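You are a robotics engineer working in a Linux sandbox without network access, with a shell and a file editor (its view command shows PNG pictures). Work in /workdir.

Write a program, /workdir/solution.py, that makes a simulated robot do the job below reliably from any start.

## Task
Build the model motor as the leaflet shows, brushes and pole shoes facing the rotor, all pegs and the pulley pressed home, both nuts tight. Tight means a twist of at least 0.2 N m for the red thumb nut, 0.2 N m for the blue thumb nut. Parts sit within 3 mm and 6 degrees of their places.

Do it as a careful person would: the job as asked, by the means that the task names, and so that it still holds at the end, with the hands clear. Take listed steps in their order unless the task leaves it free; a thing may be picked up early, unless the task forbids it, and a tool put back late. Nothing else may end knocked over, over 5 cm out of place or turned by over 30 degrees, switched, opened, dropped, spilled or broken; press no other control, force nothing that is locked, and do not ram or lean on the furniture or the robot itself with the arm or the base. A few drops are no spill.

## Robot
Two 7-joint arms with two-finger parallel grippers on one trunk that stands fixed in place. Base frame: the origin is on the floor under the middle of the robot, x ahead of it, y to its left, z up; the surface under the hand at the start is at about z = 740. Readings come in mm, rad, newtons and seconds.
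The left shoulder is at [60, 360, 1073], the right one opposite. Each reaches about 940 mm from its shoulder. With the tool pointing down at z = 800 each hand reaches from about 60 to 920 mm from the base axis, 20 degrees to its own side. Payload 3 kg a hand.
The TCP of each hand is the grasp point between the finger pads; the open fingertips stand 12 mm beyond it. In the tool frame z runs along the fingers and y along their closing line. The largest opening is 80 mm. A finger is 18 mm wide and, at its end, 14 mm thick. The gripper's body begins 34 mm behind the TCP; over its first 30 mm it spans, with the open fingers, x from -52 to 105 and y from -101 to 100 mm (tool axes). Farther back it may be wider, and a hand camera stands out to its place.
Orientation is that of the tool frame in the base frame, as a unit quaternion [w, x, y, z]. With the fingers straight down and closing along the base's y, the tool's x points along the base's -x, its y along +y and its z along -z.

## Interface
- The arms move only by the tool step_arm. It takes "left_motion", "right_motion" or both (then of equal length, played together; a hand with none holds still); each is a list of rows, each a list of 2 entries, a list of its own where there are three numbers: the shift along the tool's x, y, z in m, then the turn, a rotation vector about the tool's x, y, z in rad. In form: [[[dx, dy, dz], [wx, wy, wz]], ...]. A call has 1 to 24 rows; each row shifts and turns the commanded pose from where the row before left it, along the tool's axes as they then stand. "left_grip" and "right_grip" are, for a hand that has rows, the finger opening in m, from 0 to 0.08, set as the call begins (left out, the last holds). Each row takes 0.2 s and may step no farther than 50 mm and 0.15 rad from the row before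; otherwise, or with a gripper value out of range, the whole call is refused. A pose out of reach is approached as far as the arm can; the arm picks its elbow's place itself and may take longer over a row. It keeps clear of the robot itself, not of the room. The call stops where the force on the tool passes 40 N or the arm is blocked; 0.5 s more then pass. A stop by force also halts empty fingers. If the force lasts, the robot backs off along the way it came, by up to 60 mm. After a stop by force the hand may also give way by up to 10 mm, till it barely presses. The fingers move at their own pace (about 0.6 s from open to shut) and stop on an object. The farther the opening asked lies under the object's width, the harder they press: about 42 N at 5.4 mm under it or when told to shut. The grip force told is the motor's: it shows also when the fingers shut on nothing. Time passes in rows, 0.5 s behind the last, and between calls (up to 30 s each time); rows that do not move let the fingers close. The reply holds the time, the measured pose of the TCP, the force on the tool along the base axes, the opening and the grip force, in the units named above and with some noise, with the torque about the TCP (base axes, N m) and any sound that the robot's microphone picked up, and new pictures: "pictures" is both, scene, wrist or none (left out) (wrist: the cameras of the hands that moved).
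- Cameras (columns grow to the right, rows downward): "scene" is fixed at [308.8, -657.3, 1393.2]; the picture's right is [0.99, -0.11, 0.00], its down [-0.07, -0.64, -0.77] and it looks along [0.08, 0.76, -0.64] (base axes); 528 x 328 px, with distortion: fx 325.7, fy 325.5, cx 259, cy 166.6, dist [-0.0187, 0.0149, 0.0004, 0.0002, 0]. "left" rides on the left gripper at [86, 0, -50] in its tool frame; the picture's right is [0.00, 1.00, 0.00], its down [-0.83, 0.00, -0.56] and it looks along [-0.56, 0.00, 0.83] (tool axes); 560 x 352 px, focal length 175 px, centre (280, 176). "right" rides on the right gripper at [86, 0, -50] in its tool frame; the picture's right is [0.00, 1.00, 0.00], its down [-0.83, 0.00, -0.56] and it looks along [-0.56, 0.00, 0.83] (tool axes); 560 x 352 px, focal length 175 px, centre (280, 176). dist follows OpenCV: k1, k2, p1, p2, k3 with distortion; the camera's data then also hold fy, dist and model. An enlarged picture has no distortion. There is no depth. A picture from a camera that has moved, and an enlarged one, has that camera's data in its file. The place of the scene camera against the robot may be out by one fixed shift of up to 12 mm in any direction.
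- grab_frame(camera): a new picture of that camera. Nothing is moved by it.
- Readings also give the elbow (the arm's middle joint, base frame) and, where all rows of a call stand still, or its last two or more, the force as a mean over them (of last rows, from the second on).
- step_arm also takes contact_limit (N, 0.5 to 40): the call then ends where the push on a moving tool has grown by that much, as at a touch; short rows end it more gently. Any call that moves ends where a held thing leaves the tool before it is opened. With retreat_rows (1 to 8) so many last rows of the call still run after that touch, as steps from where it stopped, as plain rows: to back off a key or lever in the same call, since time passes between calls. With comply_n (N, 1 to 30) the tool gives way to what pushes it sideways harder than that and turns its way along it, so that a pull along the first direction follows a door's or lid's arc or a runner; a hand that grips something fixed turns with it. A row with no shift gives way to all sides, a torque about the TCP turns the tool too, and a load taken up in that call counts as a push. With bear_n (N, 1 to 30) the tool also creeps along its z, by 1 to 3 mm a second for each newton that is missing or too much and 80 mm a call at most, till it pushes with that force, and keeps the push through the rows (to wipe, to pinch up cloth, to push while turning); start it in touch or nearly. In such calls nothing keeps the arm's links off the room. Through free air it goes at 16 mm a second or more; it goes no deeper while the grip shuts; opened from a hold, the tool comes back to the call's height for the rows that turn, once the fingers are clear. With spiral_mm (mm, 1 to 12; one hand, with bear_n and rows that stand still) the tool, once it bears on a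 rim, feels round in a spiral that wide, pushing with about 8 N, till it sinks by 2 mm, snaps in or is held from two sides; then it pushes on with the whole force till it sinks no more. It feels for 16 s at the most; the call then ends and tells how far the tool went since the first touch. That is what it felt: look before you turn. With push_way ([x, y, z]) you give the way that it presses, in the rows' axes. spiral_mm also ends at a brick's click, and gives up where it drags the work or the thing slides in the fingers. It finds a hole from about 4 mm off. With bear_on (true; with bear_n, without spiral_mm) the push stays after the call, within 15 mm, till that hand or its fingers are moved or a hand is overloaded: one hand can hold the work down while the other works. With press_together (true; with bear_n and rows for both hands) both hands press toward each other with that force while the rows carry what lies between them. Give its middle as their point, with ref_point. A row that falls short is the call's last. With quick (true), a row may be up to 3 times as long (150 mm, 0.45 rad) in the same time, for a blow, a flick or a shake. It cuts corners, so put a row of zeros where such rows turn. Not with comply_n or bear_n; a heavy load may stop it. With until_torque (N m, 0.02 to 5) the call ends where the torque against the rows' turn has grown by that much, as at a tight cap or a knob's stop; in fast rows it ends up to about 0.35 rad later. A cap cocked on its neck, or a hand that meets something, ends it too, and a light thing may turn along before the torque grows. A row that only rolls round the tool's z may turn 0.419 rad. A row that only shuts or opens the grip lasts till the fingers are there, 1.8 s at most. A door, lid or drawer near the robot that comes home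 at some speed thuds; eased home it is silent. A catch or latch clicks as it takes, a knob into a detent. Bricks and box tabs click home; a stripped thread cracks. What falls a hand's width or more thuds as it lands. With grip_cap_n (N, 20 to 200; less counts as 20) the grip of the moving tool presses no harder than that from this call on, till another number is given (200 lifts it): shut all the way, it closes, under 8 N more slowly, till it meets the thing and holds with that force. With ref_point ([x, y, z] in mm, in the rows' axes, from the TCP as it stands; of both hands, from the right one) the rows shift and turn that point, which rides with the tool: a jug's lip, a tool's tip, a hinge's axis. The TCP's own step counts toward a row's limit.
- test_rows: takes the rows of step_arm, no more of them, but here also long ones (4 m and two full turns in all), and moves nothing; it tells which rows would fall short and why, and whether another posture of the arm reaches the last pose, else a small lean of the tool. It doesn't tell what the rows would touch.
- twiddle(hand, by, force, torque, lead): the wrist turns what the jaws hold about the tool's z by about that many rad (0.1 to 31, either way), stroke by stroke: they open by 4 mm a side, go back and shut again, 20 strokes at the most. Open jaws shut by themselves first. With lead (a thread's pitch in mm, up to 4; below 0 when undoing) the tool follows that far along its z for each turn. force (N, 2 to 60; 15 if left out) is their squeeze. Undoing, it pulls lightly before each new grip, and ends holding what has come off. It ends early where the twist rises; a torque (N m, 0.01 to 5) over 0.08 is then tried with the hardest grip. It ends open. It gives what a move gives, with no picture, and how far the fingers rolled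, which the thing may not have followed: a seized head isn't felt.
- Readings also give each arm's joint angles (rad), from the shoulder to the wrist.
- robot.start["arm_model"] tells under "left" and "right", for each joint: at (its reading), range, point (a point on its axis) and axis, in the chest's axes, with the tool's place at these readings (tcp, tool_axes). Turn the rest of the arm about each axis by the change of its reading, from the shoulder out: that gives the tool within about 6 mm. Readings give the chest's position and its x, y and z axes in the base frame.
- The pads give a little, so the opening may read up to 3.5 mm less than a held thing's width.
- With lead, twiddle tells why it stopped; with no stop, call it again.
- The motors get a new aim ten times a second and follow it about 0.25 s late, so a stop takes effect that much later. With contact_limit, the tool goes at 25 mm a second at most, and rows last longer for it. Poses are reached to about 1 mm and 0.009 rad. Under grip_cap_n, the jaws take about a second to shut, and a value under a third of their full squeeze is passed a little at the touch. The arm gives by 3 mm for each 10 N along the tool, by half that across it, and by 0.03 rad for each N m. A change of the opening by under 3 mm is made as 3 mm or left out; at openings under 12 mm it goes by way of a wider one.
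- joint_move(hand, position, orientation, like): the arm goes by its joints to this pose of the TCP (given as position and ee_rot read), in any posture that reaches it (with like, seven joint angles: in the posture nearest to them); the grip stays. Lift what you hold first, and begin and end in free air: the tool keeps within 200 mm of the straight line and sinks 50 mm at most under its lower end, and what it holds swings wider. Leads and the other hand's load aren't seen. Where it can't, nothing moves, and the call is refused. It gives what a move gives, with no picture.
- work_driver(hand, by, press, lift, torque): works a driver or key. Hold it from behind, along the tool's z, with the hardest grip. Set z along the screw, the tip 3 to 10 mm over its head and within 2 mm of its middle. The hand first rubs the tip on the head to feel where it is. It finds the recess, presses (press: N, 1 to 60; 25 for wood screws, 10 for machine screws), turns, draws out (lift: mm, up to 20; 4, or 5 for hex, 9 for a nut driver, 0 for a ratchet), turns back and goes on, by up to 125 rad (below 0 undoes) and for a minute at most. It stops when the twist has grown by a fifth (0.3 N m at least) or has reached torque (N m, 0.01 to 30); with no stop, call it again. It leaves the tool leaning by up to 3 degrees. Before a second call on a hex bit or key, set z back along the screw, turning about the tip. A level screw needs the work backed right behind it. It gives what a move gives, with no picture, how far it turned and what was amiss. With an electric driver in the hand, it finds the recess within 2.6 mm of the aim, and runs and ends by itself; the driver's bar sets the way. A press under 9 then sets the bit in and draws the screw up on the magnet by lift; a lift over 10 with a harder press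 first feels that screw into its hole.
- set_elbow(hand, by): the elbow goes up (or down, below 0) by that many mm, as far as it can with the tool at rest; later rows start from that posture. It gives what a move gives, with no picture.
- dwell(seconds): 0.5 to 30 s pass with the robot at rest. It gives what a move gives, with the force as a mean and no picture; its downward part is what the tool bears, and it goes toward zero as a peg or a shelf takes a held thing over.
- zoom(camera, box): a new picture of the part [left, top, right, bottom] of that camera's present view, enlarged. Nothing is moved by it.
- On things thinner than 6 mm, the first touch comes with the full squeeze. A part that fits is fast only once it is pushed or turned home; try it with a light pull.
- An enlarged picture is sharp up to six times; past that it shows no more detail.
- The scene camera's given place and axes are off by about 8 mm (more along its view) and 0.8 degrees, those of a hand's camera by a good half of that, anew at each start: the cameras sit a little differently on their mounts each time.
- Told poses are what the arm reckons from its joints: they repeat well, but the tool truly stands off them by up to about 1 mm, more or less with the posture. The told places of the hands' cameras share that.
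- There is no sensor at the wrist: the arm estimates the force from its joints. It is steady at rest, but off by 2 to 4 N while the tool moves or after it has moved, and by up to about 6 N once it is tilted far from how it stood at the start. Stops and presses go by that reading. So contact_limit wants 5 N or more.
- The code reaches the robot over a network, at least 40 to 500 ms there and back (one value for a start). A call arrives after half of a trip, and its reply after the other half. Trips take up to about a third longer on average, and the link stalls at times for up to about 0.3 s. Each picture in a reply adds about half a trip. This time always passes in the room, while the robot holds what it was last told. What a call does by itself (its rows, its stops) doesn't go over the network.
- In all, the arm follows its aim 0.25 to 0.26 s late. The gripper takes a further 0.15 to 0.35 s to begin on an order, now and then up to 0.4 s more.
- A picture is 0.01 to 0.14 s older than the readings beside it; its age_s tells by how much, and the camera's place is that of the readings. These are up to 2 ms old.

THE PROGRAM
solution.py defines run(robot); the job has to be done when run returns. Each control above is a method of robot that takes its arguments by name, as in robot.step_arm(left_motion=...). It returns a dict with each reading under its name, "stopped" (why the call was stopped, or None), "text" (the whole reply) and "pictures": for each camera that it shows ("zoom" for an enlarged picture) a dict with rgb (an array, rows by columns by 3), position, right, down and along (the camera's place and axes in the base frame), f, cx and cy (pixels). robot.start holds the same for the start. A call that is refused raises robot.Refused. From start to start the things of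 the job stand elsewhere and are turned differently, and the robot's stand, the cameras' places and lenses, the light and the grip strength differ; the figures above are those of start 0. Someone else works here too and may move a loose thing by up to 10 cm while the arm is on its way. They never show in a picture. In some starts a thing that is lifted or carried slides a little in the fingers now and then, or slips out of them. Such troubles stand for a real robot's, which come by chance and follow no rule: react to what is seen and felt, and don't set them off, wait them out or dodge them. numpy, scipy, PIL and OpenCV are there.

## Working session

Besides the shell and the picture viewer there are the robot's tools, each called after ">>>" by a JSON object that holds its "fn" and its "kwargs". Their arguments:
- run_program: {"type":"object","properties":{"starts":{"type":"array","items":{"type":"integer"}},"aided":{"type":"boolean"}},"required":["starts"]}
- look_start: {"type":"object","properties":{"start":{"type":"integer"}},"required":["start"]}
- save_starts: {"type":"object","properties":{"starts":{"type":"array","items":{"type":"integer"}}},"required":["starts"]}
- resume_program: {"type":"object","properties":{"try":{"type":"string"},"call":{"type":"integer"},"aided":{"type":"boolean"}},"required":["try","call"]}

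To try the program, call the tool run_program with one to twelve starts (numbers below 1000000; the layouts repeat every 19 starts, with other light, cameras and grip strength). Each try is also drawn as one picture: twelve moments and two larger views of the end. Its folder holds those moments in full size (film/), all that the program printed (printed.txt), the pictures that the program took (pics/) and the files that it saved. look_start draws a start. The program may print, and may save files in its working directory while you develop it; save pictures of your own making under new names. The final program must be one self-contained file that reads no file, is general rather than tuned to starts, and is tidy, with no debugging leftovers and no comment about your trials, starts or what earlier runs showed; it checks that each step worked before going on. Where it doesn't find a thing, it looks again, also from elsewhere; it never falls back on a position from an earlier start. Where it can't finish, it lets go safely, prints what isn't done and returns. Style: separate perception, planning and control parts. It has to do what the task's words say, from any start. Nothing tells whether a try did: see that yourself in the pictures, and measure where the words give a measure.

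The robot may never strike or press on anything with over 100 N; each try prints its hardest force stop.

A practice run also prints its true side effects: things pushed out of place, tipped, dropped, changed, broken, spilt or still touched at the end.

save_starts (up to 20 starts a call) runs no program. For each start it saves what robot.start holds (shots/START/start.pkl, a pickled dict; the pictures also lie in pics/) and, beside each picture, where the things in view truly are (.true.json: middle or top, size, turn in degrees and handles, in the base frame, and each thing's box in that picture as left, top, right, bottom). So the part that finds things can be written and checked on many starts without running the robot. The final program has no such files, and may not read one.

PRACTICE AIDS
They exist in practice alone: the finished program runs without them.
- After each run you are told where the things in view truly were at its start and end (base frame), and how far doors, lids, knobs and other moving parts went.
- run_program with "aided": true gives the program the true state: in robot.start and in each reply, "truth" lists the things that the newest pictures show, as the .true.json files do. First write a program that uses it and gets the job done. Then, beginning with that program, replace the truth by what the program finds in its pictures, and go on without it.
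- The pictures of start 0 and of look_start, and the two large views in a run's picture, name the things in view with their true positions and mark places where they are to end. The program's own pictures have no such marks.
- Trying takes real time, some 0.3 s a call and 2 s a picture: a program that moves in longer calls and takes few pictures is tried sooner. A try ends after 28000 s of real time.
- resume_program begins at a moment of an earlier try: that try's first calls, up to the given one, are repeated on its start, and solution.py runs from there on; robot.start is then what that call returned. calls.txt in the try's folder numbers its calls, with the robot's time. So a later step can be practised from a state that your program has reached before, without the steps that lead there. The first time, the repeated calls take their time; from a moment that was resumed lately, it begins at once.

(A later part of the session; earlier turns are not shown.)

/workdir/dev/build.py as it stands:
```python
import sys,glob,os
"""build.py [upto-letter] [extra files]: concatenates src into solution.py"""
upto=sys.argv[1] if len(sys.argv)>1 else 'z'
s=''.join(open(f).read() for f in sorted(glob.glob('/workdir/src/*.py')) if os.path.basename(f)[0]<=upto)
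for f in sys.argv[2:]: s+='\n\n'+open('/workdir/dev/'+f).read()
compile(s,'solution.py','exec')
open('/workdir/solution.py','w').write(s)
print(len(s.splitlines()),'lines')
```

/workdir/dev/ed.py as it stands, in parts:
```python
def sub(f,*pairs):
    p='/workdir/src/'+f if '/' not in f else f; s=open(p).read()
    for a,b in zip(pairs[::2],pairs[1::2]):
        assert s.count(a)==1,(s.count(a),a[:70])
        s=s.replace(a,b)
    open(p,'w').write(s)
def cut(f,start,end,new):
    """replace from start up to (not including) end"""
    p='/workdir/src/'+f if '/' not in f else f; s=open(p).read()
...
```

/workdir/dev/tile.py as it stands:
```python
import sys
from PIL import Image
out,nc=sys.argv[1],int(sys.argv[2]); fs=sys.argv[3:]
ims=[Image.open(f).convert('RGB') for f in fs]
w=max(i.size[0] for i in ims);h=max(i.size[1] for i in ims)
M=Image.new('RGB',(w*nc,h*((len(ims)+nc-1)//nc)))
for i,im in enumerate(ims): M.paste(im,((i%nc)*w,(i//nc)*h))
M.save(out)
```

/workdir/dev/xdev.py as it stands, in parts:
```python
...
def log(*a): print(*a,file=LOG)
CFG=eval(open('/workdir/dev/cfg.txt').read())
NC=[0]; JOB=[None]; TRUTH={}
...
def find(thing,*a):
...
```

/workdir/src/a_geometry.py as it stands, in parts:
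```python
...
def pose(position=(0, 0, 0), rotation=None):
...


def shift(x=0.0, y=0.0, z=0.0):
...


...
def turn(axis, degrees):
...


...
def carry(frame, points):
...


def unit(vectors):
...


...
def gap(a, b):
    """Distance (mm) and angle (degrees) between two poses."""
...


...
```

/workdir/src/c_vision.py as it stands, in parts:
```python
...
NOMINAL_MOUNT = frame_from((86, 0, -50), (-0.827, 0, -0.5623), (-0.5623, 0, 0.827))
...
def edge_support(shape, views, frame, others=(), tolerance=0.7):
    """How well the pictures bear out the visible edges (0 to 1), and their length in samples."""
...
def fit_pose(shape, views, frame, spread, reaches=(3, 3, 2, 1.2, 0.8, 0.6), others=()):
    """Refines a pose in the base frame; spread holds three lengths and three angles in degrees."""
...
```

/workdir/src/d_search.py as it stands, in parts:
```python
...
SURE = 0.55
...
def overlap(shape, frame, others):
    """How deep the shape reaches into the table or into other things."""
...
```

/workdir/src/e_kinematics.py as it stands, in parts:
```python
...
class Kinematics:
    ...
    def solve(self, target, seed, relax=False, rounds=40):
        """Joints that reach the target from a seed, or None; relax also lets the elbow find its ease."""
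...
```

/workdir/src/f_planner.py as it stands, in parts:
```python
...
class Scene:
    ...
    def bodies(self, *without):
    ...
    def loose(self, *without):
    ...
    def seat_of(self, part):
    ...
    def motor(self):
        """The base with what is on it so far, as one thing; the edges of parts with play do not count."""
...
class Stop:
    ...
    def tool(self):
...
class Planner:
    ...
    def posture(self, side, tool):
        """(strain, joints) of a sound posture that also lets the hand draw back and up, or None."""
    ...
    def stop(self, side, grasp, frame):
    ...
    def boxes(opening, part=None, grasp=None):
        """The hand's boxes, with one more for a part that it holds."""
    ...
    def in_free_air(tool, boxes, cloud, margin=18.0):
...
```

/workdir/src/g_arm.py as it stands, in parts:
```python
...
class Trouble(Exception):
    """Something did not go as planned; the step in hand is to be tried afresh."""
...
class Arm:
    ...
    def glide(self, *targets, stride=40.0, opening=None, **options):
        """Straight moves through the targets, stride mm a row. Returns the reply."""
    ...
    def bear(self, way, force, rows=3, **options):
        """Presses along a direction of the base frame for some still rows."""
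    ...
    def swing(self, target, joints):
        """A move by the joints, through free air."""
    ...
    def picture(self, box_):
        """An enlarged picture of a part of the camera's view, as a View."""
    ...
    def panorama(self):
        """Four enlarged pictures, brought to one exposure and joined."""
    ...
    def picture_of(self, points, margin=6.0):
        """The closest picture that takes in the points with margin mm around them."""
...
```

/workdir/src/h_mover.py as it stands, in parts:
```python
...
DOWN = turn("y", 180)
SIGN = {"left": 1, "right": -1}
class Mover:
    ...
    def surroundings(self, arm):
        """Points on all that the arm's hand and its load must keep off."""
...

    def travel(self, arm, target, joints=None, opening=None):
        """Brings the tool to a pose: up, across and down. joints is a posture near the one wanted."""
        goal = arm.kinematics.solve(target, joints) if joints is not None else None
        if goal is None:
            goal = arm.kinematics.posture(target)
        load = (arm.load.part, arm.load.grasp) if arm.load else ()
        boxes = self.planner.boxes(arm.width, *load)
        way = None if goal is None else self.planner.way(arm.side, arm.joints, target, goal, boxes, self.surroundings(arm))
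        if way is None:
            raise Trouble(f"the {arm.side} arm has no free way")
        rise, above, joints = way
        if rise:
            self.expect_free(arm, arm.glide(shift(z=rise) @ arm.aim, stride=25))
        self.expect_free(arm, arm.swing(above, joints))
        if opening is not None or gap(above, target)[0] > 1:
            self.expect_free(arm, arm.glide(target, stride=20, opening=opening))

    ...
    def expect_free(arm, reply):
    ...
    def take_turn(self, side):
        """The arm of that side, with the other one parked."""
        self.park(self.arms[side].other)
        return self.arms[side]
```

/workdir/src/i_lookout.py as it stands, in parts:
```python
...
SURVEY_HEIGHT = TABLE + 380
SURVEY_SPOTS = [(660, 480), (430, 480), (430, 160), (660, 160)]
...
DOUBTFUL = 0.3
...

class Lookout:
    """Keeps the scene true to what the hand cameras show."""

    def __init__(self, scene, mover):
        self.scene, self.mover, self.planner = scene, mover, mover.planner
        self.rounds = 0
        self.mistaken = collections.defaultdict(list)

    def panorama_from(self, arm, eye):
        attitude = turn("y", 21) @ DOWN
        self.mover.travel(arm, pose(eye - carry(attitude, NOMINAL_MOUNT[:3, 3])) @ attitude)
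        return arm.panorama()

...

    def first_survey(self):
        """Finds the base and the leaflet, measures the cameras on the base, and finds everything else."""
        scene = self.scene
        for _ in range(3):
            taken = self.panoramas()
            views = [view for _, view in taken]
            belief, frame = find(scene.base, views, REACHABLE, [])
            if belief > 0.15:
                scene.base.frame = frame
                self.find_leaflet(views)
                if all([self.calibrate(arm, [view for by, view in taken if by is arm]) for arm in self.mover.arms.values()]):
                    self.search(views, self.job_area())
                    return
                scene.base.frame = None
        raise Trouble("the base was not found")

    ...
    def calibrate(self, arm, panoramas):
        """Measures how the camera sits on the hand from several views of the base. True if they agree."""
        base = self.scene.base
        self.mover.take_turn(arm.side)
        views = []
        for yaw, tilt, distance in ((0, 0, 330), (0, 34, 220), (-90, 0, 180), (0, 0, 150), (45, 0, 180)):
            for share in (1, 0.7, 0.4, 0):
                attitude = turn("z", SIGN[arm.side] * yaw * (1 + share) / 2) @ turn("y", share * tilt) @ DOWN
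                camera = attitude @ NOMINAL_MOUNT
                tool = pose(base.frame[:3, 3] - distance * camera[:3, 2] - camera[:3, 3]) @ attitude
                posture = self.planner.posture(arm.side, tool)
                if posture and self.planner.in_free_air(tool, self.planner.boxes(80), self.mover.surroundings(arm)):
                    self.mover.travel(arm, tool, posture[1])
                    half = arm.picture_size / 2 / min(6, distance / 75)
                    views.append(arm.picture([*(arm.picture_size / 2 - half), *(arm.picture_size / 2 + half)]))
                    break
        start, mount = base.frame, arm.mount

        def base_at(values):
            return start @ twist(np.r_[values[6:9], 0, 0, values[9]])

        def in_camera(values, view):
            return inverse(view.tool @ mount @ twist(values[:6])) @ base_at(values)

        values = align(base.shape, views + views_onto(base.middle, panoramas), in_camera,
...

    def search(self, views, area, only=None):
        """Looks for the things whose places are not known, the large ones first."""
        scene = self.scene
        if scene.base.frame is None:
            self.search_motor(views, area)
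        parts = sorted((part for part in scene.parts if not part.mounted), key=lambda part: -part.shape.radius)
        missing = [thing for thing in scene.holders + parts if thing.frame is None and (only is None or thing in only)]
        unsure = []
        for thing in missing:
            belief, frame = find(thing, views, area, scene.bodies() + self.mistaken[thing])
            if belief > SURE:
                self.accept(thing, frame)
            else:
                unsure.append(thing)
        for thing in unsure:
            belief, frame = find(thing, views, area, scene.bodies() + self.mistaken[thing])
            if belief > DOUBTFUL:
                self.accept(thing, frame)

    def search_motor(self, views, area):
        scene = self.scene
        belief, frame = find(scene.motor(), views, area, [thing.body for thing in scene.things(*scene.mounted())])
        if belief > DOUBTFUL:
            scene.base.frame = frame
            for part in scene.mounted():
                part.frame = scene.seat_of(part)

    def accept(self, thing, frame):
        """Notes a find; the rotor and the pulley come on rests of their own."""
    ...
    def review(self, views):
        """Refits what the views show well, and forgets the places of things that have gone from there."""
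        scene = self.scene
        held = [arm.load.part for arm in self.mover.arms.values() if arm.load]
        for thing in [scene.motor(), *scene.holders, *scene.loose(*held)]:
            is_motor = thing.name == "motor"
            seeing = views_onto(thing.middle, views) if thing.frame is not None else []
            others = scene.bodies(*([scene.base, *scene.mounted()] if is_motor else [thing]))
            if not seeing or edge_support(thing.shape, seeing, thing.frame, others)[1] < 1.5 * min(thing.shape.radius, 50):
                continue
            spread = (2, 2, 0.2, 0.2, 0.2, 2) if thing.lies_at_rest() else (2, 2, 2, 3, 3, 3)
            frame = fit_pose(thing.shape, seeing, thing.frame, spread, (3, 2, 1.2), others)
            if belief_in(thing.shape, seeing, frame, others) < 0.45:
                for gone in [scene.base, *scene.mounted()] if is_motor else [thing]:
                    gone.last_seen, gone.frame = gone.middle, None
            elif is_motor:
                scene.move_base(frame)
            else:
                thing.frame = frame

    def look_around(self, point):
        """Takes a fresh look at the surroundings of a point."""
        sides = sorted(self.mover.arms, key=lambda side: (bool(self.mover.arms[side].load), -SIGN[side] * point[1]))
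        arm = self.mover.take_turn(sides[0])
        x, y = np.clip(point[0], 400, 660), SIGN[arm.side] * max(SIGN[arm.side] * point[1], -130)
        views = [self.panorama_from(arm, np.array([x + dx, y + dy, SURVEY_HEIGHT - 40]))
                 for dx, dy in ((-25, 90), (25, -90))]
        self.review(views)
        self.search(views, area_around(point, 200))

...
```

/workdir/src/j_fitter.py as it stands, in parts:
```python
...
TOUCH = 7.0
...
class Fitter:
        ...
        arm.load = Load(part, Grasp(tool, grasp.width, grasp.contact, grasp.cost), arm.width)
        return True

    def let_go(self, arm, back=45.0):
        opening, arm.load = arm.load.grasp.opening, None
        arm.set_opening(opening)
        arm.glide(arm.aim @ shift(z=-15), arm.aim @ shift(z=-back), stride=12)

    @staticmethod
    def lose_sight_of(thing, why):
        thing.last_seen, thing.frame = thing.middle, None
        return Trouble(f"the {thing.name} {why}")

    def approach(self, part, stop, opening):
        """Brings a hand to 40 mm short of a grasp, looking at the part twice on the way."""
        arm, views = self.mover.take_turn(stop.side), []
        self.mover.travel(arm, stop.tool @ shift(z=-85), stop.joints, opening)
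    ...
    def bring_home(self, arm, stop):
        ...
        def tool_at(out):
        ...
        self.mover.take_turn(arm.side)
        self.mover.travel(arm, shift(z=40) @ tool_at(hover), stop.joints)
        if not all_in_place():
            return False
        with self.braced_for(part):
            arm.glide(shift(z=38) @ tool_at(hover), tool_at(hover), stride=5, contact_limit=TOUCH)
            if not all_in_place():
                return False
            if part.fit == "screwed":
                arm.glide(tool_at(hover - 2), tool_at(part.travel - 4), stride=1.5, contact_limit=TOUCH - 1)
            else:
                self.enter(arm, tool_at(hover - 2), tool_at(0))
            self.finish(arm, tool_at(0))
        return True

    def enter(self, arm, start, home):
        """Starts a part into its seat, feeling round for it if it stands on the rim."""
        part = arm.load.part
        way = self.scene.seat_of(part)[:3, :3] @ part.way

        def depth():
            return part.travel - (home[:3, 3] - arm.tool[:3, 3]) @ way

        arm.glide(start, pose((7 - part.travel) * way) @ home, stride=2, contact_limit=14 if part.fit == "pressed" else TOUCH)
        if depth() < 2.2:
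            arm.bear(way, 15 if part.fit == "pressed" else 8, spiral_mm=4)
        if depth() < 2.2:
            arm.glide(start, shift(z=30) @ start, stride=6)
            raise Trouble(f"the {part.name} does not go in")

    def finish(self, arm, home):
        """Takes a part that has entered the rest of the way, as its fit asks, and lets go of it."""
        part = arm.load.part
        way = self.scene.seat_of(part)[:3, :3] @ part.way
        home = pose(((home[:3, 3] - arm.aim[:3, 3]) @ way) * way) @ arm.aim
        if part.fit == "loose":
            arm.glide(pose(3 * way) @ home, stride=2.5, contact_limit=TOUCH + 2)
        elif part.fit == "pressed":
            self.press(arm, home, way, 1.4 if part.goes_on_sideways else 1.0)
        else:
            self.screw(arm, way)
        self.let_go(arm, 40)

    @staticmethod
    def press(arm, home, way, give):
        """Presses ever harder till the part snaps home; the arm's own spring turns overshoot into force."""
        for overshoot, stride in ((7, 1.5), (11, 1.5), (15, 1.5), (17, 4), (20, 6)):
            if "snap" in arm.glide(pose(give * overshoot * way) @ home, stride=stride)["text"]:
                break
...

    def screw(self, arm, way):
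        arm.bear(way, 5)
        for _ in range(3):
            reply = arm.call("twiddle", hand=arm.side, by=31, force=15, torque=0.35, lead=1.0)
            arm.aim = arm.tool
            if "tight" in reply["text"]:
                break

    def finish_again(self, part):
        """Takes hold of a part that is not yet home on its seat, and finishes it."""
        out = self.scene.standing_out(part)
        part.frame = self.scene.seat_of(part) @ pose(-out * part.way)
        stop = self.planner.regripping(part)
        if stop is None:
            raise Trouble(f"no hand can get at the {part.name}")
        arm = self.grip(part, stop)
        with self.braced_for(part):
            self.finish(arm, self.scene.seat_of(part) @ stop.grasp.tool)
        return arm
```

```bash
cd /workdir; cat src/d_search.py
```

```text
# ======================================================================================
# Perception: finding things in wide views of the table
# ======================================================================================

# Red against green, yellow against blue and log brightness against the white table: (means, spreads).
TONES = {
    "red": ((0.35, 0.19, -0.7), (0.10, 0.08, 0.7)), "orange": ((0.26, 0.30, -0.55), (0.07, 0.07, 0.6)),
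    "yellow": ((0.06, 0.29, -0.25), (0.05, 0.08, 0.6)), "green": ((-0.23, 0.03, -0.7), (0.09, 0.07, 0.7)),
    "blue": ((-0.08, -0.26, -0.6), (0.06, 0.07, 0.7)), "black": ((0.0, -0.015, -1.35), (0.04, 0.045, 0.5)),
    "white": ((0.0, -0.01, 0.05), (0.035, 0.04, 0.4)), "metal": ((-0.01, -0.02, -0.3), (0.035, 0.045, 0.6)),
    "grey": ((-0.01, -0.02, -0.25), (0.03, 0.035, 0.4)), "iron": ((0.02, 0.0, -0.65), (0.07, 0.07, 0.6)),
    "brass": ((0.08, 0.27, -0.5), (0.08, 0.11, 0.8)), "copper": ((0.22, 0.24, -0.8), (0.11, 0.10, 0.8)),
    "wood": ((0.07, 0.125, -0.38), (0.035, 0.04, 0.5)),
}
COLOURS = list(TONES)
SLANTS = 8
SURE = 0.55


def sphere(count):
    """Directions spread evenly over the sphere."""
    z = 1 - (2 * np.arange(count) + 1) / count
    angles = np.arange(count) * np.pi * (3 - np.sqrt(5))
    return np.column_stack([np.sqrt(1 - z * z) * np.cos(angles), np.sqrt(1 - z * z) * np.sin(angles), z])


SIGHT_LINES = sphere(240)


def white_of(rgb):
    """The colour of the white table top in a picture that shows plenty of it."""
    pixels = rgb.reshape(-1, 3).astype(float)
    darkest = pixels.min(axis=1)
    low, high = np.percentile(darkest, [85, 97])
    return pixels[(darkest >= low) & (darkest <= high)].mean(axis=0)


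class Panorama(View):
    """A wide view with half-sized maps of how well each pixel suits a colour or an edge's slant."""

    def __init__(self, picture, white, tool, mount, hiders=()):
        super().__init__(picture, tool, mount, hiders)
        red, green, blue = (self.smooth[::2, ::2] / white).astype(np.float32).transpose(2, 0, 1)
        total = red + green + blue + 0.1
        tones = np.stack([(red - green) / total, ((red + green) / 2 - blue) / total, np.log(total / 3)], axis=-1)
        self.likeness = np.array([np.exp(-0.5 * np.sum(((tones - np.float32(mean)) / np.float32(spread)) ** 2, axis=-1))
                                  for mean, spread in TONES.values()])
        gx, gy = self.slopes
        xx, yy, xy = np.sum(gx * gx, axis=2), np.sum(gy * gy, axis=2), np.sum(gx * gy, axis=2)
        strength, slant = self.strength(np.sqrt(xx + yy) / 1.5), np.arctan2(2 * xy, xx - yy)
        self.edges = np.array([cv2.dilate(strength * np.exp(2.5 * (np.cos(slant - 2 * np.pi * k / SLANTS) - 1)),
                                          np.ones((2, 2)))[::2, ::2] for k in range(SLANTS)])
        self.widened = {}

    def half_pixels(self, length):
        """About how many pixels of the maps a length on the table spans."""
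        return length * self.focal / 2 / (self.camera[2, 3] - TABLE)

    def near_edges(self, slack):
        """The edge maps, widened by slack mm, and weakened where edges run all ways."""
        slack = max(round(self.half_pixels(slack)), 1)
        if slack not in self.widened:
            kernel = cv2.getStructuringElement(cv2.MORPH_ELLIPSE, (2 * slack - 1, 2 * slack - 1))
            maps = np.array([cv2.GaussianBlur(cv2.dilate(edges, kernel), (0, 0), 0.8 * slack) for edges in self.edges])
            self.widened[slack] = maps - 0.5 * maps.mean(axis=0)
        return self.widened[slack]

    def promise(self, shape):
        """High where the shape's colours and edges of several slants come together."""
        reach = self.half_pixels(min(shape.radius, 60))
        promise = cv2.GaussianBlur(self.likeness[COLOURS.index(shape.colours[0])], (0, 0), reach / 5)
        for colour in {"brass", "copper"}.intersection(shape.colours):
            patches = cv2.blur(self.likeness[COLOURS.index(colour)], (3, 3))
            promise *= 0.1 + np.minimum(cv2.dilate(patches, np.ones((int(2 * reach),) * 2)), 0.6)
        slants = np.array([cv2.blur(edges, (int(2.2 * reach),) * 2) for edges in self.edges]).clip(0)
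        return promise * np.minimum(np.sqrt(np.max(slants[:SLANTS // 2] * slants[SLANTS // 2:], axis=0)), 0.025)

    def look_up(self, maps, layers, in_camera):
        scale = self.focal / 2 / np.maximum(in_camera[..., 2], 1)
        column, row = (np.clip(in_camera[..., k] * scale + (self.centre[k] / 2 + 0.5), 0, maps.shape[2 - k] - 1)
                       .astype(np.int32) for k in (0, 1))
        return maps[layers, row, column].mean(axis=-1)


@functools.lru_cache(maxsize=None)
def looks_of(shape, sight_line):
    """Edge and surface samples (about the middle) that show from one of the sight lines, and how telling they are."""
    eye = shape.middle + 400 * SIGHT_LINES[sight_line]
    edges, skin = shape.edges_seen_from(eye), shape.skin_seen_from(eye)
    edges = edges if len(edges) else np.arange(len(shape.edge_points))
    lengths = np.cumsum(shape.edge_weights[edges] * np.linalg.norm(
        np.cross(shape.edge_tangents[edges], SIGHT_LINES[sight_line]), axis=1))
    edges = edges[np.searchsorted(lengths, (np.arange(72) + 0.5) / 72 * lengths[-1])]
    telling = (len(skin) / len(shape.skin_points)) ** 0.3
    skin = skin[np.linspace(0, len(skin) - 1, 32).astype(int)]
    return (shape.edge_points[edges] - shape.middle, shape.edge_tangents[edges], shape.skin_points[skin] - shape.middle,
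            np.array([COLOURS.index(colour) for colour in shape.skin_colours[skin]]), telling)


class Templates:
    """A shape in many attitudes, as a panorama would show it near one point."""

    def __init__(self, shape, view, rotations, near):
        self.view = view
        self.eye, self.axes = view.camera[:3, 3], view.camera[:3, :3]
        sight_lines = np.argmax((unit(self.eye - near) @ rotations) @ SIGHT_LINES.T, axis=1)
        *samples, self.colours, self.telling = map(np.array, zip(*(looks_of(shape, k) for k in sight_lines)))
        self.edges, tangents, self.skin = (np.float32(rows @ rotations.transpose(0, 2, 1) @ self.axes) for rows in samples)
        seen = self.edges + (near - self.eye) @ self.axes
        along = view.pixels(seen + tangents) - view.pixels(seen)
        self.slants = np.rint(np.arctan2(along[..., 0], -along[..., 1]) / np.pi * SLANTS).astype(int) % SLANTS

    def scores(self, attitudes, middles, slack, stride=1):
        """How well edges and colours agree, for pairs of an attitude's index and a place of the middle."""
        view, middles = self.view, np.float32((middles - self.eye) @ self.axes)[:, None]
        some = attitudes, slice(None, None, stride)
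        edges = view.look_up(view.near_edges(slack), self.slants[some], middles + self.edges[some])
        colours = view.look_up(view.likeness, self.colours[some], middles + self.skin[some])
        return edges * (0.2 + colours) * self.telling[attitudes]


def attitudes_of(thing, rests, step):
    """Rotations for all headings of the rests, without look-alikes, and the middle's height for each."""
    twins = np.array(thing.twins)[:, :3, :3]
    rotations, heights = np.empty((0, 3, 3)), []
    for up, lift in rests:
        height = TABLE + lift - np.min((thing.shape.corners - thing.shape.middle) @ up)
        for degrees in np.arange(0, 360, step):
            rotation = (turn("z", degrees) @ upright(up))[:3, :3]
            traces = rotations.reshape(-1, 9) @ (rotation @ twins).reshape(-1, 9).T
            if np.all(traces < 1 + 2 * np.cos(np.radians(0.8 * step))):
                rotations = np.vstack([rotations, rotation[None]])
                heights.append(height)
    return rotations, np.array(heights)


def scan(shape, view, spots, rotations, heights, slack):
    """Tries the shape in every attitude on the sight lines to some neighbouring spots; gives (score, pose) pairs."""
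    eye = view.camera[:3, 3]
    middles = eye + (spots - eye) * ((heights[:, None] - eye[2]) / (spots[:, 2] - eye[2]))[..., None]
    templates = Templates(shape, view, rotations, middles.mean(axis=(0, 1)))
    attitude, spot = np.indices(middles.shape[:2]).reshape(2, -1)
    for stride, keep in ((5, len(spot) // 25 + 100), (1, 30)):
        scores = templates.scores(attitude, middles[attitude, spot], slack, stride)
        best = np.argsort(-scores)[:keep]
        attitude, spot, scores = attitude[best], spot[best], scores[best]
    return [(score, pose(middles[a, s], rotations[a]) @ pose(-shape.middle)) for score, a, s in zip(scores, attitude, spot)]


def likely_spots(shape, views, area, others, step, count):
    """Free spots of the area where the shape might lie, each with the view that looks most steeply on it."""
    xs, ys = (np.arange(low, high, step) for low, high in area)
    spots = np.stack([*np.meshgrid(xs, ys), np.full((len(ys), len(xs)), TABLE + 10)], axis=-1).reshape(-1, 3)
    steepness, promise = np.zeros((2, len(views), len(spots)))
    for k, view in enumerate(views):
        pixels = view.project(spots)
        whole = view.contains(pixels, 2 * view.half_pixels(min(shape.radius, 60)))
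        steepness[k] = unit(view.camera[:3, 3] - spots)[:, 2] * (0.5 * view.contains(pixels) + whole)
        inside = np.flatnonzero(steepness[k] > 0)
        if len(inside):
            promise[k, inside] = view.promise(shape)[tuple((pixels[inside, ::-1] / 2).astype(int).T)]
    chosen = steepness.argmax(axis=0)
    promise = promise[chosen, np.arange(len(spots))]
    order = np.argsort(-promise)
    order = order[promise[order] > 0.02 * promise.max()]
    for other, frame in others:
        near = np.linalg.norm(spots[order] - carry(frame, other.middle), axis=1) < other.radius + 10
        near[near] = other.depth(carry(inverse(frame), spots[order[near]] - (0, 0, 3))) < -1
        order = order[~near]
    return spots[order[:count]], chosen[order[:count]]


def same_pose(thing, a, b, distance, degrees):
    return (np.linalg.norm(carry(a, thing.shape.middle) - carry(b, thing.shape.middle)) < distance
            and any(gap(a @ twin, b)[1] < degrees for twin in thing.twins))


def is_platform(shape):
    """Whether parts may lie on it: the holders, the rests and the base."""
    return shape.colours[0] in ("wood", "grey")


def onto_platform(shape, frame, view, others):
    """Slides a pose that was guessed on the table up the line of sight, if a platform is under it."""
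    middle = carry(frame, shape.middle)
    ray = view.camera[:3, 3] - middle
    lifted = pose(HOLDER_HEIGHT * ray / ray[2]) @ frame
    probe = np.r_[carry(lifted, shape.middle)[:2], TABLE + HOLDER_HEIGHT - 3]
    on_top = any(is_platform(other) and other.depth(carry(inverse(place), probe)) < -3 for other, place in others)
    return lifted if on_top else frame


def guesses(thing, views, area, others, any_way_up):
    """The best distinct coarse poses of a thing, each with the view that gave it."""
    shape = thing.shape
    slack = np.clip(shape.radius / 22, 1.5, 5) + any_way_up
    step = np.clip(np.degrees(3 * slack / shape.radius), 16 if any_way_up else 4, 20)
    rests = [(up, 0) for up in sphere(int(40000 / step ** 2))] if any_way_up else thing.rests
    rotations, heights = attitudes_of(thing, rests, step)
    taken = [body for body in others if not (isinstance(thing, Part) and is_platform(body[0]))]
    spots, chosen = likely_spots(shape, views, area, taken, 1.0 + 1.3 * slack, 1500000 // len(rotations))
    cells = np.column_stack([chosen, spots[:, :2] // 70])
    found = []
    for cell in np.unique(cells, axis=0):
        view, here = views[int(cell[0])], spots[np.all(cells == cell, axis=1)]
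        found += [(score, frame, view) for score, frame in scan(shape, view, here, rotations, heights, slack)]
    found.sort(key=lambda entry: -entry[0])
    kept = []
    for score, frame, view in found:
        if len(kept) < (10 if any_way_up else 6) and score > 0.55 * found[0][0] and not any(
                same_pose(thing, frame, other, 6 * slack, 30) for other, _ in kept):
            kept.append((frame, view))
    return [(onto_platform(shape, frame, view, others), view) for frame, view in kept]


def climb(shape, views, frame, steps, count=200):
    """Improves a coarse pose by trying ever smaller random changes; the rows of steps span them."""
    random = np.random.default_rng(0)
    for size in 0.7 ** np.arange(7):
        changes = size * random.normal(size=(count, len(steps))) @ steps
        middle = carry(frame, shape.middle)
        rotations = Rotation.from_rotvec(changes[:, 3:]).as_matrix() @ frame[:3, :3]
        scores = sum(Templates(shape, view, rotations, middle).scores(np.arange(count), middle + changes[:, :3], 3 * size)
                     for view in views)
        frame = about_middle(shape, frame, changes[np.argsort(-scores)[:count // 25]].mean(axis=0))
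    return frame


def colour_support(shape, views, frame, others):
    """How well the shape's visible surface has its colours (0 to 1)."""
    values, groups = [np.zeros(1)], [np.array([COLOURS.index(shape.colours[0])])]
    for view in views:
        index = shape.skin_seen_from(carry(inverse(frame), view.camera[:3, 3]))[::2]
        points = carry(frame, shape.skin_points[index])
        shown = view.shows(points, others)
        columns, rows = (view.project(points[shown]) / 2 + 0.5).astype(int).T
        groups.append(np.array([COLOURS.index(colour) for colour in shape.skin_colours[index[shown]]], int))
        values.append(view.likeness[groups[-1], rows, columns])
    values = np.concatenate(values)
    return strict_mean(values, np.ones(len(values)), np.concatenate(groups))


def overlap(shape, frame, others):
    """How deep the shape reaches into the table or into other things."""
    points = carry(frame, shape.cloud[::4])
    deepest = TABLE - points[:, 2].min()
    for other, place in others:
        if np.linalg.norm(carry(place, other.middle) - carry(frame, shape.middle)) < other.radius + shape.radius:
            deepest = max(deepest, -other.depth(carry(inverse(place), points)).min())
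    return deepest


def belief_in(shape, views, frame, others):
    """0 to 1: how surely the panoramas show the shape at this pose."""
    support, length = edge_support(shape, views, frame, others, 1.2)
    sound = np.clip(2 - overlap(shape, frame, others) / 4, 0, 1) * min(length / (1.5 * min(shape.radius, 50)), 1)
    return support * min(colour_support(shape, views, frame, others) / 0.5, 1) * sound


def views_onto(point, views):
    return [view for view in views
            if view.contains(view.project(point), 20) and unit(view.camera[:3, 3] - point)[2] > 0.65]


def sharpen(thing, frame, view, views, others):
    """Fits a coarse pose to all views, both as it lies and free to tilt and rise; gives (belief, pose)."""
    shape, middle = thing.shape, carry(frame, thing.shape.middle)
    views = list(dict.fromkeys([view, *views_onto(middle, views)]))
    steps = np.diag([3, 3, 1, 0.2, 0.2, min(6 / shape.radius, 0.15)])
    lying = climb(shape, views, frame, steps[[0, 1, 5]], 100)
    poses = [(0.04, fit_pose(shape, views, lying, (2, 2, 0.1, 0.1, 0.1, 2), (3, 2, 1.2), others))]
    if isinstance(thing, Part):
        ray = unit(view.camera[:3, 3] - middle)
        free = climb(shape, views, pose(7 * ray) @ frame, np.vstack([steps, [*(9 * ray), 0, 0, 0]]))
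        poses.append((0.0, fit_pose(shape, views, free, (2, 2, 3, 5, 5, 3), (3, 2, 1.5, 1.2), others)))
    return max(((bonus + belief_in(shape, views, place, others), place) for bonus, place in poses), key=first)


def find(thing, views, area, others):
    """The likeliest pose of a thing within an area ((x from, to), (y from, to)), as (belief, pose)."""
    best = (0.0, None)
    for any_way_up in (False, True) if isinstance(thing, Part) else (False,):
        for frame, view in guesses(thing, views, area, others, any_way_up):
            best = max(best, sharpen(thing, frame, view, views, others), key=first)
        if best[0] > SURE:
            break
    return best
```

```bash
cd /workdir/dev; cat ed.py; cat > /tmp/e.py <<'E'
import sys; sys.path.insert(0,'/workdir/dev')
from ed import *
# --- mover
cut('h_mover.py','    def travel(','    @staticmethod','''    def route(self, arm, target, joints=None):
        """The planner's way to a pose, or None. joints is a posture near the one wanted."""
        goal = arm.kinematics.solve(target, joints) if joints is not None else None
        if goal is None:
            goal = arm.kinematics.posture(target)
        if goal is None:
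            return None
        load = (arm.load.part, arm.load.grasp) if arm.load else ()
        return self.planner.way(arm.side, arm.joints, target, goal, self.planner.boxes(arm.width, *load),
                                self.surroundings(arm))

    def travel(self, arm, target, joints=None, opening=None):
        """Brings the tool to a pose: up, across and down."""
        way = self.route(arm, target, joints)
        if way is None:
            raise Trouble(f"the {arm.side} arm has no free way")
        rise, above, joints = way
        if rise:
            self.expect_free(arm, arm.glide(shift(z=rise) @ arm.aim, stride=25))
        self.expect_free(arm, arm.swing(above, joints))
        if opening is not None or gap(above, target)[0] > 1:
            self.expect_free(arm, arm.glide(target, stride=20, opening=opening))

    def visit(self, arm, targets):
        """Goes to the first of the poses that lies in free air and can be reached. False if there is none."""
        for target in targets:
            if self.planner.in_free_air(target, self.planner.boxes(arm.width), self.surroundings(arm)) \\
                    and self.route(arm, target):
                self.travel(arm, target)
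                return True
        return False

''')
sub('h_mover.py','''        return self.arms[side]
''','''        return self.arms[side]

    def free_arm(self, point):
        """The arm that is to look at a point: an empty one, and of those the nearer."""
        return self.take_turn(min(self.arms, key=lambda side: (bool(self.arms[side].load), -SIGN[side] * point[1])))
''')
# --- lookout
sub('i_lookout.py','''class Lookout:
''','''def looking_at(point, distance, yaw, tilt=0.0):
    """The tool pose whose camera has a point in the middle of its picture."""
    attitude = turn("z", yaw) @ turn("y", tilt) @ DOWN
    camera = attitude @ NOMINAL_MOUNT
    return pose(point - distance * camera[:3, 2] - camera[:3, 3]) @ attitude


def looking_down_from(eye):
    """The tool pose for a wide view of the table under a point."""
    attitude = turn("y", 21) @ DOWN
    return pose(eye - carry(attitude, NOMINAL_MOUNT[:3, 3])) @ attitude


class Lookout:
''')
cut('i_lookout.py','    def panorama_from(','    def first_survey','''    def panoramas_from(self, arm, eyes):
        """Wide views from those of the points that the arm gets to, if need be drawn in towards its shoulder."""
        views = []
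        for eye in eyes:
            inward = unit((arm.kinematics.points[0] - eye) * (1, 1, 0))
            if self.mover.visit(arm, [looking_down_from(eye + step * inward) for step in (0, 40, 80, 130, -50)]):
                views.append(arm.panorama())
        return views

    def panoramas(self):
        """Views of the whole table, as (arm, view); every round takes them from other places."""
        offset = np.array([(0, 0, 0), (-35, -70, -30), (25, 60, 0), (-60, 30, -50)][self.rounds % 4])
        self.rounds += 1
        taken = []
        for side in ("left", "right"):
            arm = self.mover.take_turn(side)
            eyes = [offset + (x, SIGN[side] * y, SURVEY_HEIGHT) for x, y in SURVEY_SPOTS]
            taken += [(arm, view) for view in self.panoramas_from(arm, eyes)]
        return taken

''')
cut('i_lookout.py','''            for share in (1, 0.7, 0.4, 0):''','''        start, mount =''','''            if self.mover.visit(arm, [looking_at(base.frame[:3, 3], distance, SIGN[arm.side] * yaw * (1 + share) / 2,
                                                 share * tilt) for share in (1, 0.7, 0.4, 0)]):
                half = arm.picture_size / 2 / min(6, distance / 75)
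                views.append(arm.picture([*(arm.picture_size / 2 - half), *(arm.picture_size / 2 + half)]))
        if len(views) < 3:
            return False
''')
sub('i_lookout.py','''        self.mistaken = collections.defaultdict(list)
''','')
cut('i_lookout.py','    def search(self','    def search_motor','''    def held(self):
        return [arm.load.part for arm in self.mover.arms.values() if arm.load]

    def search(self, views, area):
        """Looks for the things whose places are not known, the large ones first; unsure finds get a closer look."""
        scene = self.scene
        if scene.base.frame is None:
            self.search_motor(views, area)
        parts = sorted((part for part in scene.parts if not part.mounted), key=lambda part: -part.shape.radius)
        missing = [thing for thing in scene.holders + parts if thing.frame is None]
        for thing in missing:
            belief, frame = find(thing, views, area, scene.bodies())
            if belief > SURE:
                self.accept(thing, frame)
        for thing in [thing for thing in missing if thing.frame is None]:
            mistaken = []
            while thing.frame is None and len(mistaken) < 2:
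                belief, frame = find(thing, views, area, scene.bodies() + mistaken)
                if belief < DOUBTFUL:
                    break
                mistaken.append((thing.shape, frame))
                frame = self.confirm(thing, frame) if belief < SURE else frame
                if frame is not None:
                    self.accept(thing, frame)

    def confirm(self, thing, frame):
        """Looks at a supposed find from two sides; gives its better pose, or None if it is not there."""
        shape, others, views = thing.shape, self.scene.bodies(), []
        middle = carry(frame, shape.middle)
        arm = self.mover.free_arm(middle)
        for yaw in (-35, 35):
            if self.mover.visit(arm, [looking_at(middle, distance + shape.radius, yaw * share, tilt)
                                      for distance in (150, 210) for share in (1, 0.5) for tilt in (15, 0)]):
                views.append(arm.picture_of(carry(frame, shape.corners), 15))
        if not views:
            return None
        frame = fit_pose(shape, views, frame, (3, 3, 3, 5, 5, 5), (4, 3, 2, 1.2, 0.8), others)
        sound = edge_support(shape, views, frame, others)[0] > 0.45 and overlap(shape, frame, others) < 4
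        return frame if sound else None

''')
sub('i_lookout.py','''        held = [arm.load.part for arm in self.mover.arms.values() if arm.load]
        for thing in [scene.motor(), *scene.holders, *scene.loose(*held)]:''','''        for thing in [scene.motor(), *scene.holders, *scene.loose(*self.held())]:''')
cut('i_lookout.py','''        sides = sorted(self.mover.arms''','''        self.review(views)''','''        arm = self.mover.free_arm(point)
        x, y = np.clip(point[0], 400, 640), SIGN[arm.side] * max(SIGN[arm.side] * point[1], -130)
        views = self.panoramas_from(arm, [np.array([x + dx, y + dy, SURVEY_HEIGHT - 40])
                                          for dx, dy in ((-25, 90), (25, -90))])
        if not views:
            return
''')
# --- fitter
cut('j_fitter.py','''            if part.fit == "screwed":
                arm.glide(tool_at(hover - 2)''','''    def screw(''','''            if part.fit == "screwed":
                arm.glide(tool_at(hover - 2), tool_at(part.travel - 4), stride=1.5, contact_limit=TOUCH - 1)
                snapped = False
            else:
                snapped = self.enter(arm, tool_at(hover - 2), tool_at(0))
            if not snapped:
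                self.finish(arm, tool_at(0))
            self.let_go(arm, 40)
        return True

    def enter(self, arm, start, home):
        """Starts a part into its seat, feeling round for it if it stands on the rim. True if it snapped home."""
        part = arm.load.part
        way = self.scene.seat_of(part)[:3, :3] @ part.way
        pressed = part.fit == "pressed"

        def on_the_rim():
            return part.travel - (home[:3, 3] - arm.tool[:3, 3]) @ way < (4.2 if part.goes_on_sideways else 3.0)

        reply = arm.glide(start, pose((7 - part.travel) * way) @ home, stride=2, contact_limit=14 if pressed else TOUCH)
        if on_the_rim():
            reply = arm.bear(way, 15 if pressed else 8, spiral_mm=4)
        if on_the_rim():
            arm.glide(start, shift(z=30) @ start, stride=6)
            raise Trouble(f"the {part.name} does not go in")
        return "snap" in reply["text"]

    def finish(self, arm, home):
        """Takes a part that has entered the rest of the way, as its fit asks."""
        part = arm.load.part
        way = self.scene.seat_of(part)[:3, :3] @ part.way
        home = pose(((home[:3, 3] - arm.aim[:3, 3]) @ way) * way) @ arm.aim
        if part.fit == "loose":
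            arm.glide(pose(3 * way) @ home, stride=2.5, contact_limit=TOUCH + 2)
        elif part.fit == "pressed":
            self.press(arm, home, way)
        else:
            self.screw(arm, way)

    @staticmethod
    def press(arm, home, way):
        """Presses ever harder till the part snaps home; the arm's own spring turns overshoot into force."""
        for overshoot, stride in ((7, 1.5), (11, 1.5), (15, 1.5), (17, 4), (20, 6)):
            if "snap" in arm.glide(pose(overshoot * way) @ home, stride=stride)["text"]:
                break
        arm.glide(pose(((arm.tool[:3, 3] - home[:3, 3]) @ way) * way) @ home, stride=3)

''')
sub('j_fitter.py','''            self.finish(arm, self.scene.seat_of(part) @ stop.grasp.tool)
''','''            self.finish(arm, self.scene.seat_of(part) @ stop.grasp.tool)
            self.let_go(arm, 40)
''')
E
python3 /tmp/e.py; cd ..; echo "dict(attempts=2,keep=1,resume='017_start0/ck5')" > dev/cfg.txt; python3 dev/build.py z xdev.py
```

```text
def sub(f,*pairs):
    p='/workdir/src/'+f if '/' not in f else f; s=open(p).read()
    for a,b in zip(pairs[::2],pairs[1::2]):
        assert s.count(a)==1,(s.count(a),a[:70])
        s=s.replace(a,b)
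    open(p,'w').write(s)
def cut(f,start,end,new):
    """replace from start up to (not including) end"""
    p='/workdir/src/'+f if '/' not in f else f; s=open(p).read()
    assert s.count(start)==1,(s.count(start),start)
    i=s.index(start); j=len(s) if end is None else s.index(end,i+1)
    open(p,'w').write(s[:i]+new+s[j:])
2650 lines
```

>>> {"fn": "resume_program", "kwargs": {"try": "017_start0", "call": 371}}

```text
start 0: the program ran to its end; ended at 994 s after 240 calls; force stops 1, the hardest at 40 N; side effects: none; picture: runs/021_start0/film.png
truly, at the start (base frame, mm): motor rotor middle [383.0, 22.0, 770.0], turned -179.0 degrees; field coil middle [411.0, 184.0, 753.0], turned -107.0 degrees; field coil middle [334.0, -107.0, 753.0], turned 161.0 degrees; steel bridge middle [667.0, 113.0, 745.0], turned -175.0 degrees; black bearing post middle [372.0, 328.0, 747.0], turned 15.0 degrees; white bearing post middle [344.0, -222.0, 747.0], turned 105.0 degrees; black bearing cap middle [308.0, 90.0, 747.0], turned 36.0 degrees; white bearing cap middle [416.0, -135.0, 747.0], turned -151.0 degrees; orange pulley middle [450.0, -249.0, 762.0], turned -173.0 degrees; yellow brush holder middle [475.0, 409.0, 747.0], turned 35.0 degrees; green brush holder middle [302.0, -34.0, 747.0], turned -156.0 degrees; red pole shoe middle [639.0, -42.0, 755.0], turned 118.0 degrees; blue pole shoe middle [600.0, 28.0, 753.0], turned 161.0 degrees; red thumb nut middle [347.0, 161.0, 747.0], turned -115.0 degrees; blue thumb nut middle [467.0, -314.0, 747.0], turned -96.0 degrees; motor parts holder middle [525.0, -155.0, 750.0], turned -90.0 degrees
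truly, at the end (base frame, mm): motor rotor middle [461.0, 53.0, 812.0], turned -12.0 degrees; field coil middle [411.0, 184.0, 753.0], turned -107.0 degrees; field coil middle [334.0, -107.0, 753.0], turned 161.0 degrees; steel bridge middle [681.0, 202.0, 745.0], turned -176.0 degrees; black bearing post middle [472.0, 119.0, 777.0], turned 81.0 degrees; white bearing post middle [451.0, -9.0, 801.0], turned 81.0 degrees; black bearing cap middle [472.0, 125.0, 807.0], turned -99.0 degrees; white bearing cap middle [452.0, -4.0, 830.0], turned 81.0 degrees; orange pulley middle [448.0, -28.0, 827.0], turned -7.0 degrees; yellow brush holder middle [439.0, 89.0, 788.0], turned -99.0 degrees; green brush holder middle [493.0, 80.0, 787.0], turned -99.0 degrees; red pole shoe middle [494.0, 254.0, 773.0], turned -91.0 degrees; blue pole shoe middle [500.0, -144.0, 773.0], turned -45.0 degrees; red thumb nut middle [347.0, 161.0, 747.0], turned -115.0 degrees; blue thumb nut middle [467.0, -314.0, 747.0], turned -96.0 degrees; yellow patch lead middle [426.0, 654.0, 742.0]
428 the left arm refused a move: it found no way there; nothing moved
590 the red pole shoe does not go in
610 the red pole shoe has to be taken afresh
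```

```bash
cd /workdir; W=210 dev/lg 021_start0 '== 5' | grep -E "==|seat|picking|placing|handover|laying|!!|REFUSED|heard|row|bear|slid=True"; W=170 dev/lg 021_start0 '== 8' | sed -n '28,56p'
```

```text
== 5 pulley call 372
  picking pulley 3s r w34 tcp[0. 0. 4.] tilt0 str0.0 at[ 450. -250.  766.]
  placing pulley 0s r w34 tcp[-0. -0.  3.] tilt1 str0.0 at[500. -31. 801.]
 401 609.7 step r contact_limi=14 [500.4 -42.2 801.1] F [-0.5 -0.8  0.4] w 33.1 row 8: TOUCH
 402 615.3 step r bear_n=15 push_way=[-1.0, 0.004, 0.008] spiral_mm=4 [501.4 -32.  801.7] F [-1.6 -1.5 -3. ] w 33.1 row 3: it sank and bears again, or is held from two sides; the commanded pose is now the measu
 403 617.5 step r  [501.6 -29.9 801.7] F [ -4.6 -18.5   0.8] w 33.1  heard: snap
  seat 410 proud=-1.34 sup 0.65 base [ 1.6 -0.1 -0.1][-0.   0.1  0.2] felt [0.1 1.  0.2]
== 6 yellow brush holder call 410
  picking yellow brush holder 3s l w25.5 tcp[10.  0. 17.] tilt15 str0.9 at[470. 406. 757.]
  placing yellow brush holder 0s None
  handover yellow brush holder 1s ['l w25.5 tcp[10.  0. 17.] tilt52 str0.0 at[ 502. -105.  904.]', 'r w13.5 tcp[ 0. -2. 47.] tilt52 str0.0 at[ 497. -134.  914.]']
428 joint_move REFUSED it found no way there; nothing moved
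!! the left arm refused a move: it found no way there; nothing moved
  placing yellow brush holder 0s None
  handover yellow brush holder 0s ['l w25.5 tcp[10.  0. 17.] tilt52 str0.0 at[ 502. -105.  904.]', 'r w13.5 tcp[ 0. -2. 47.] tilt52 str0.0 at[ 497. -134.  914.]']
  placing yellow brush holder 0s r w13.5 tcp[ 0. -1. 47.] tilt15 str0.0 at[466.  88. 810.]
 458 715.2 step r  [466.7  89.  810. ] F [-2.5 -3.  13.2] w 13.3  heard: snap
  seat 463 proud=-0.17 sup 0.72 base [ 0.2 -0.5 -0. ][ 0. -0.  0.] felt [-0.1 -0.5 -0.1]
== 7 green brush holder call 463
  picking green brush holder 3s r w25.5 tcp[-7.  0. 20.] tilt0 str0.0 at[301. -28. 754.]
  placing green brush holder 0s None
  handover green brush holder 0s ['r w25.5 tcp[-6. -0. 21.] tilt45 str0.0 at[ 500. -132.  902.]', 'l w13.5 tcp[ 0.  0. 50.] tilt45 str0.0 at[ 500. -106.  918.]']
  placing green brush holder 0s l w13.5 tcp[-0. -0. 50.] tilt0 str0.0 at[534.  89. 812.]
 508 794.3 step l  [533.6  88.8 811.9] F [-1.8  0.2 -0.3] w 12.9 row 3: the force on the tool passed its limit at 40 N heard: snap
  seat 513 proud=-0.23 sup 0.80 base [-0.1 -0.1 -0.2][0. 0. 0.] felt [-0.1 -0.1 -0.1]
== 8 red pole shoe call 513
  picking red pole shoe 3s r w36 tcp[ 0.  4. 34.] tilt0 str0.0 at[630. -47. 754.]
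  placing red pole shoe 0s None
  handover red pole shoe 0s ['r w36 tcp[ 0.  3. 34.] tilt45 str0.0 at[ 500. -135.  858.]', 'l w15.8 tcp[ 0.  0. 76.] tilt45 str0.0 at[ 500. -103.  886.]']
  placing red pole shoe 0s l w15.8 tcp[-0. -1. 74.] tilt1 str0.0 at[467.  41. 837.]
  load 555 slid=True sup 0.57/184 [ 4.9  0.  -2. ][ 0.1 -8.1  0. ]
  placing red pole shoe 0s l w15.8 tcp[-0. -5. 72.] tilt8 str0.0 at[463.  41. 834.]
  load 565 slid=True sup 0.66/184 [ 1.2  0.1 -1.6][ 0. -3. -0.]
  placing red pole shoe 0s l w15.8 tcp[-0. -6. 70.] tilt10 str0.0 at[462.  41. 832.]
 573 911.0 step l contact_limi=7.0 [460.7  41.3 881.6] F [-3.2  0.5 -5.4] w 16.0 row 5: TOUCH
  load 576 slid=True sup 0.60/186 [-0.7  0.   1. ][-0.1  2.7  0. ]
  placing red pole shoe 0s l w15.8 tcp[-0. -5. 71.] tilt7 str0.0 at[462.  41. 833.]
 588 936.5 step l contact_limi=14 [460.9  40.8 850.9] F [-1.   0.8 -4.2] w 16.0 row 7: TOUCH
 589 954.1 step l bear_n=15 push_way=[-0.139, -0.001, 0.987] spiral_mm=4 [462.4  40.4 843.8] F [2.3 1.2 4.9] w 16.0  the left tool went since the first touch: [1.6, -0.3, -6.9]
!! the red pole shoe does not go in
  placing red pole shoe 0s l w15.8 tcp[-0. -5. 71.] tilt9 str0.0 at[460.  41. 832.]
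  load 596 slid=True sup 0.63/154 [-5.2 -0.3  2.3][ -0.1 -11.5   0. ]
  placing red pole shoe 0s l w15.8 tcp[ 0. -1. 75.] tilt20 str0.0 at[465.  41. 836.]
  load 602 slid=True sup 0.52/100 [1.6 0.  1. ][  0.  -29.2   0. ]
  placing red pole shoe 0s None
  handover red pole shoe 0s None
  laying red pole shoe 0s l w15.8 tcp[ 0. -3. 74.] tilt33 str0.0 at[528. 255. 786.]
 606 984.2 step l contact_limi=7.0 [529.6 255.4 789.5] F [ 2.2 -0.4 -4.1] w 15.6 row 7: TOUCH
!! the red pole shoe has to be taken afresh
== end 611 54.564959214
 543 856.4 step r  [ 499.6 -176.6  900.6] F [ 0.2  2.  -0.2] w 44.1 
  load 545 slid=False sup 0.74/182 [-0.3  0.1 -0.2][ 0.  -0.4 -0. ]
  placing red pole shoe 0s l w15.8 tcp[-0. -1. 74.] tilt1 str0.0 at[467.  41. 837.]
 546 861.7 join r  [ 449.8 -640.7 1009.9] F [-0.2 -0.4  0.3] w 44.1 
 547 868.3 join l  [467.3  41.5 962.4] F [-1.6  0.  -6.5] w 16.0 
 548 869.9 step l  [466.8  41.1 897.6] F [-1.2  1.1 -4.6] w 16.0 
  load 550 slid=False sup 0.65/182 [-0.2 -0.  -0.1][-0.1  0.   0.1]
  motor 551 True sup 0.73/273 [-0.1  0.5  0. ][-0.   0.   0.1] [500.78  51.23 762.41]
 552 875.1 step l contact_limi=7.0 [467.6  41.  857.4] F [-0.1 -0.1 -3.9] w 16.0 
  load 555 slid=True sup 0.57/184 [ 4.9  0.  -2. ][ 0.1 -8.1  0. ]
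  placing red pole shoe 0s l w15.8 tcp[-0. -5. 72.] tilt8 str0.0 at[463.  41. 834.]
 556 883.5 step l  [467.8  41.4 967.4] F [-0.5  0.9 -6.7] w 16.0 
 557 884.8 join l  [463.4  41.2 923.7] F [-1.   1.1 -4.4] w 16.0 
 558 886.0 step l  [463.4  40.9 894. ] F [-1.1 -0.7 -5.5] w 16.0 
  load 561 slid=False sup 0.54/184 [ 0.1  0.  -0. ][ 0.   0.4 -0. ]
  motor 562 True sup 0.61/283 [ 0.3 -0.1 -0.1][-0.  -0.  -0.1] [500.78  50.92 762.32]
 563 895.9 step l contact_limi=7.0 [462.6  41.  854.2] F [-3.5  0.1 -5.6] w 16.0 
  load 565 slid=True sup 0.66/184 [ 1.2  0.1 -1.6][ 0. -3. -0.]
  placing red pole shoe 0s l w15.8 tcp[-0. -6. 70.] tilt10 str0.0 at[462.  41. 832.]
 566 899.5 step l  [462.4  41.4 963.5] F [ 0.   0.6 -6.2] w 16.0 
 567 900.7 join l  [461.6  42.1 922.4] F [ 0.   0.3 -3.8] w 16.0 
 568 902.0 step l  [462.1  41.  892.3] F [-2.   0.9 -6. ] w 16.0 
  load 571 slid=False sup 0.56/185 [ 0.  -0.  -0.1][-0.   0.3  0.1]
  motor 572 True sup 0.59/274 [-0.  -0.2 -0.1][-0. -0. -0.] [500.75  50.96 762.21]
 573 911.0 step l contact_limi=7.0 [460.7  41.3 881.6] F [-3.2  0.5 -5.4] w 16.0 row 5: TOUCH
  load 576 slid=True sup 0.60/186 [-0.7  0.   1. ][-0.1  2.7  0. ]
  placing red pole shoe 0s l w15.8 tcp[-0. -5. 71.] tilt7 str0.0 at[462.  41. 833.]
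 577 918.9 step l  [461.4  41.8 946.4] F [-0.2  2.5 -5.9] w 16.0 
 578 920.0 join l  [462.7  41.7 958.2] F [-0.5  1.7 -6.1] w 16.0 
```

```bash
cd /workdir/runs/021_start0; python3 ../../dev/tile.py /workdir/tmp/a.png 2 v0550_load.jpg v0555_load.jpg v0551_motor.jpg v0576_load.jpg v058[5-7]_*.jpg; W=170 ../../dev/lg 021_start0 '== 8' | sed -n '57,75p'
```

```text
 579 921.6 step l  [461.9  41.8 893.3] F [-1.2  0.6 -6.1] w 16.0 
  load 582 slid=False sup 0.50/186 [-0. -0. -0.][-0.1 -0.1  0. ]
  motor 583 True sup 0.40/281 [-0.2 -0.6 -0.4][ 0. -0.  0.] [500.7   51.32 761.79]
 584 931.0 step l contact_limi=7.0 [462.3  40.9 851.9] F [-1.   1.  -5.6] w 16.0 
  load 586 slid=False sup 0.65/186 [-0.2 -0.  -0.1][ 0.  -0.7  0.1]
  motor 587 True sup 0.20/173 [ 0.2 -1.  -0.2][0.  0.  0.4] [501.24  51.77 761.63]
 588 936.5 step l contact_limi=14 [460.9  40.8 850.9] F [-1.   0.8 -4.2] w 16.0 row 7: TOUCH
 589 954.1 step l bear_n=15 push_way=[-0.139, -0.001, 0.987] spiral_mm=4 [462.4  40.4 843.8] F [2.3 1.2 4.9] w 16.0  the left tool went since the first touch: [1.6, -0.3,
 590 956.5 step l  [459.4  41.4 869.3] F [ -0.3   1.1 -25.1] w 16.0 
!! the red pole shoe does not go in
  placing red pole shoe 0s l w15.8 tcp[-0. -5. 71.] tilt9 str0.0 at[460.  41. 832.]
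 591 957.9 step l  [458.6  41.9 939.7] F [ -1.   -0.1 -25.7] w 16.0 
 592 959.0 join l  [459.5  41.4 956.2] F [ -1.2   1.5 -25.8] w 16.0 
 593 960.6 step l  [459.8  41.2 892.3] F [ -0.5   0.7 -24.6] w 16.0 
  load 596 slid=True sup 0.63/154 [-5.2 -0.3  2.3][ -0.1 -11.5   0. ]
  placing red pole shoe 0s l w15.8 tcp[ 0. -1. 75.] tilt20 str0.0 at[465.  41. 836.]
 597 965.6 step l  [459.5  40.5 922.7] F [ -1.6   1.1 -24.6] w 16.0 
 598 967.2 join l  [465.1  41.4 925.7] F [ -0.2   1.2 -24.1] w 15.6 
 599 968.4 step l  [464.6  39.2 905. ] F [-1.6  1.9 -5.7] w 15.6 
```

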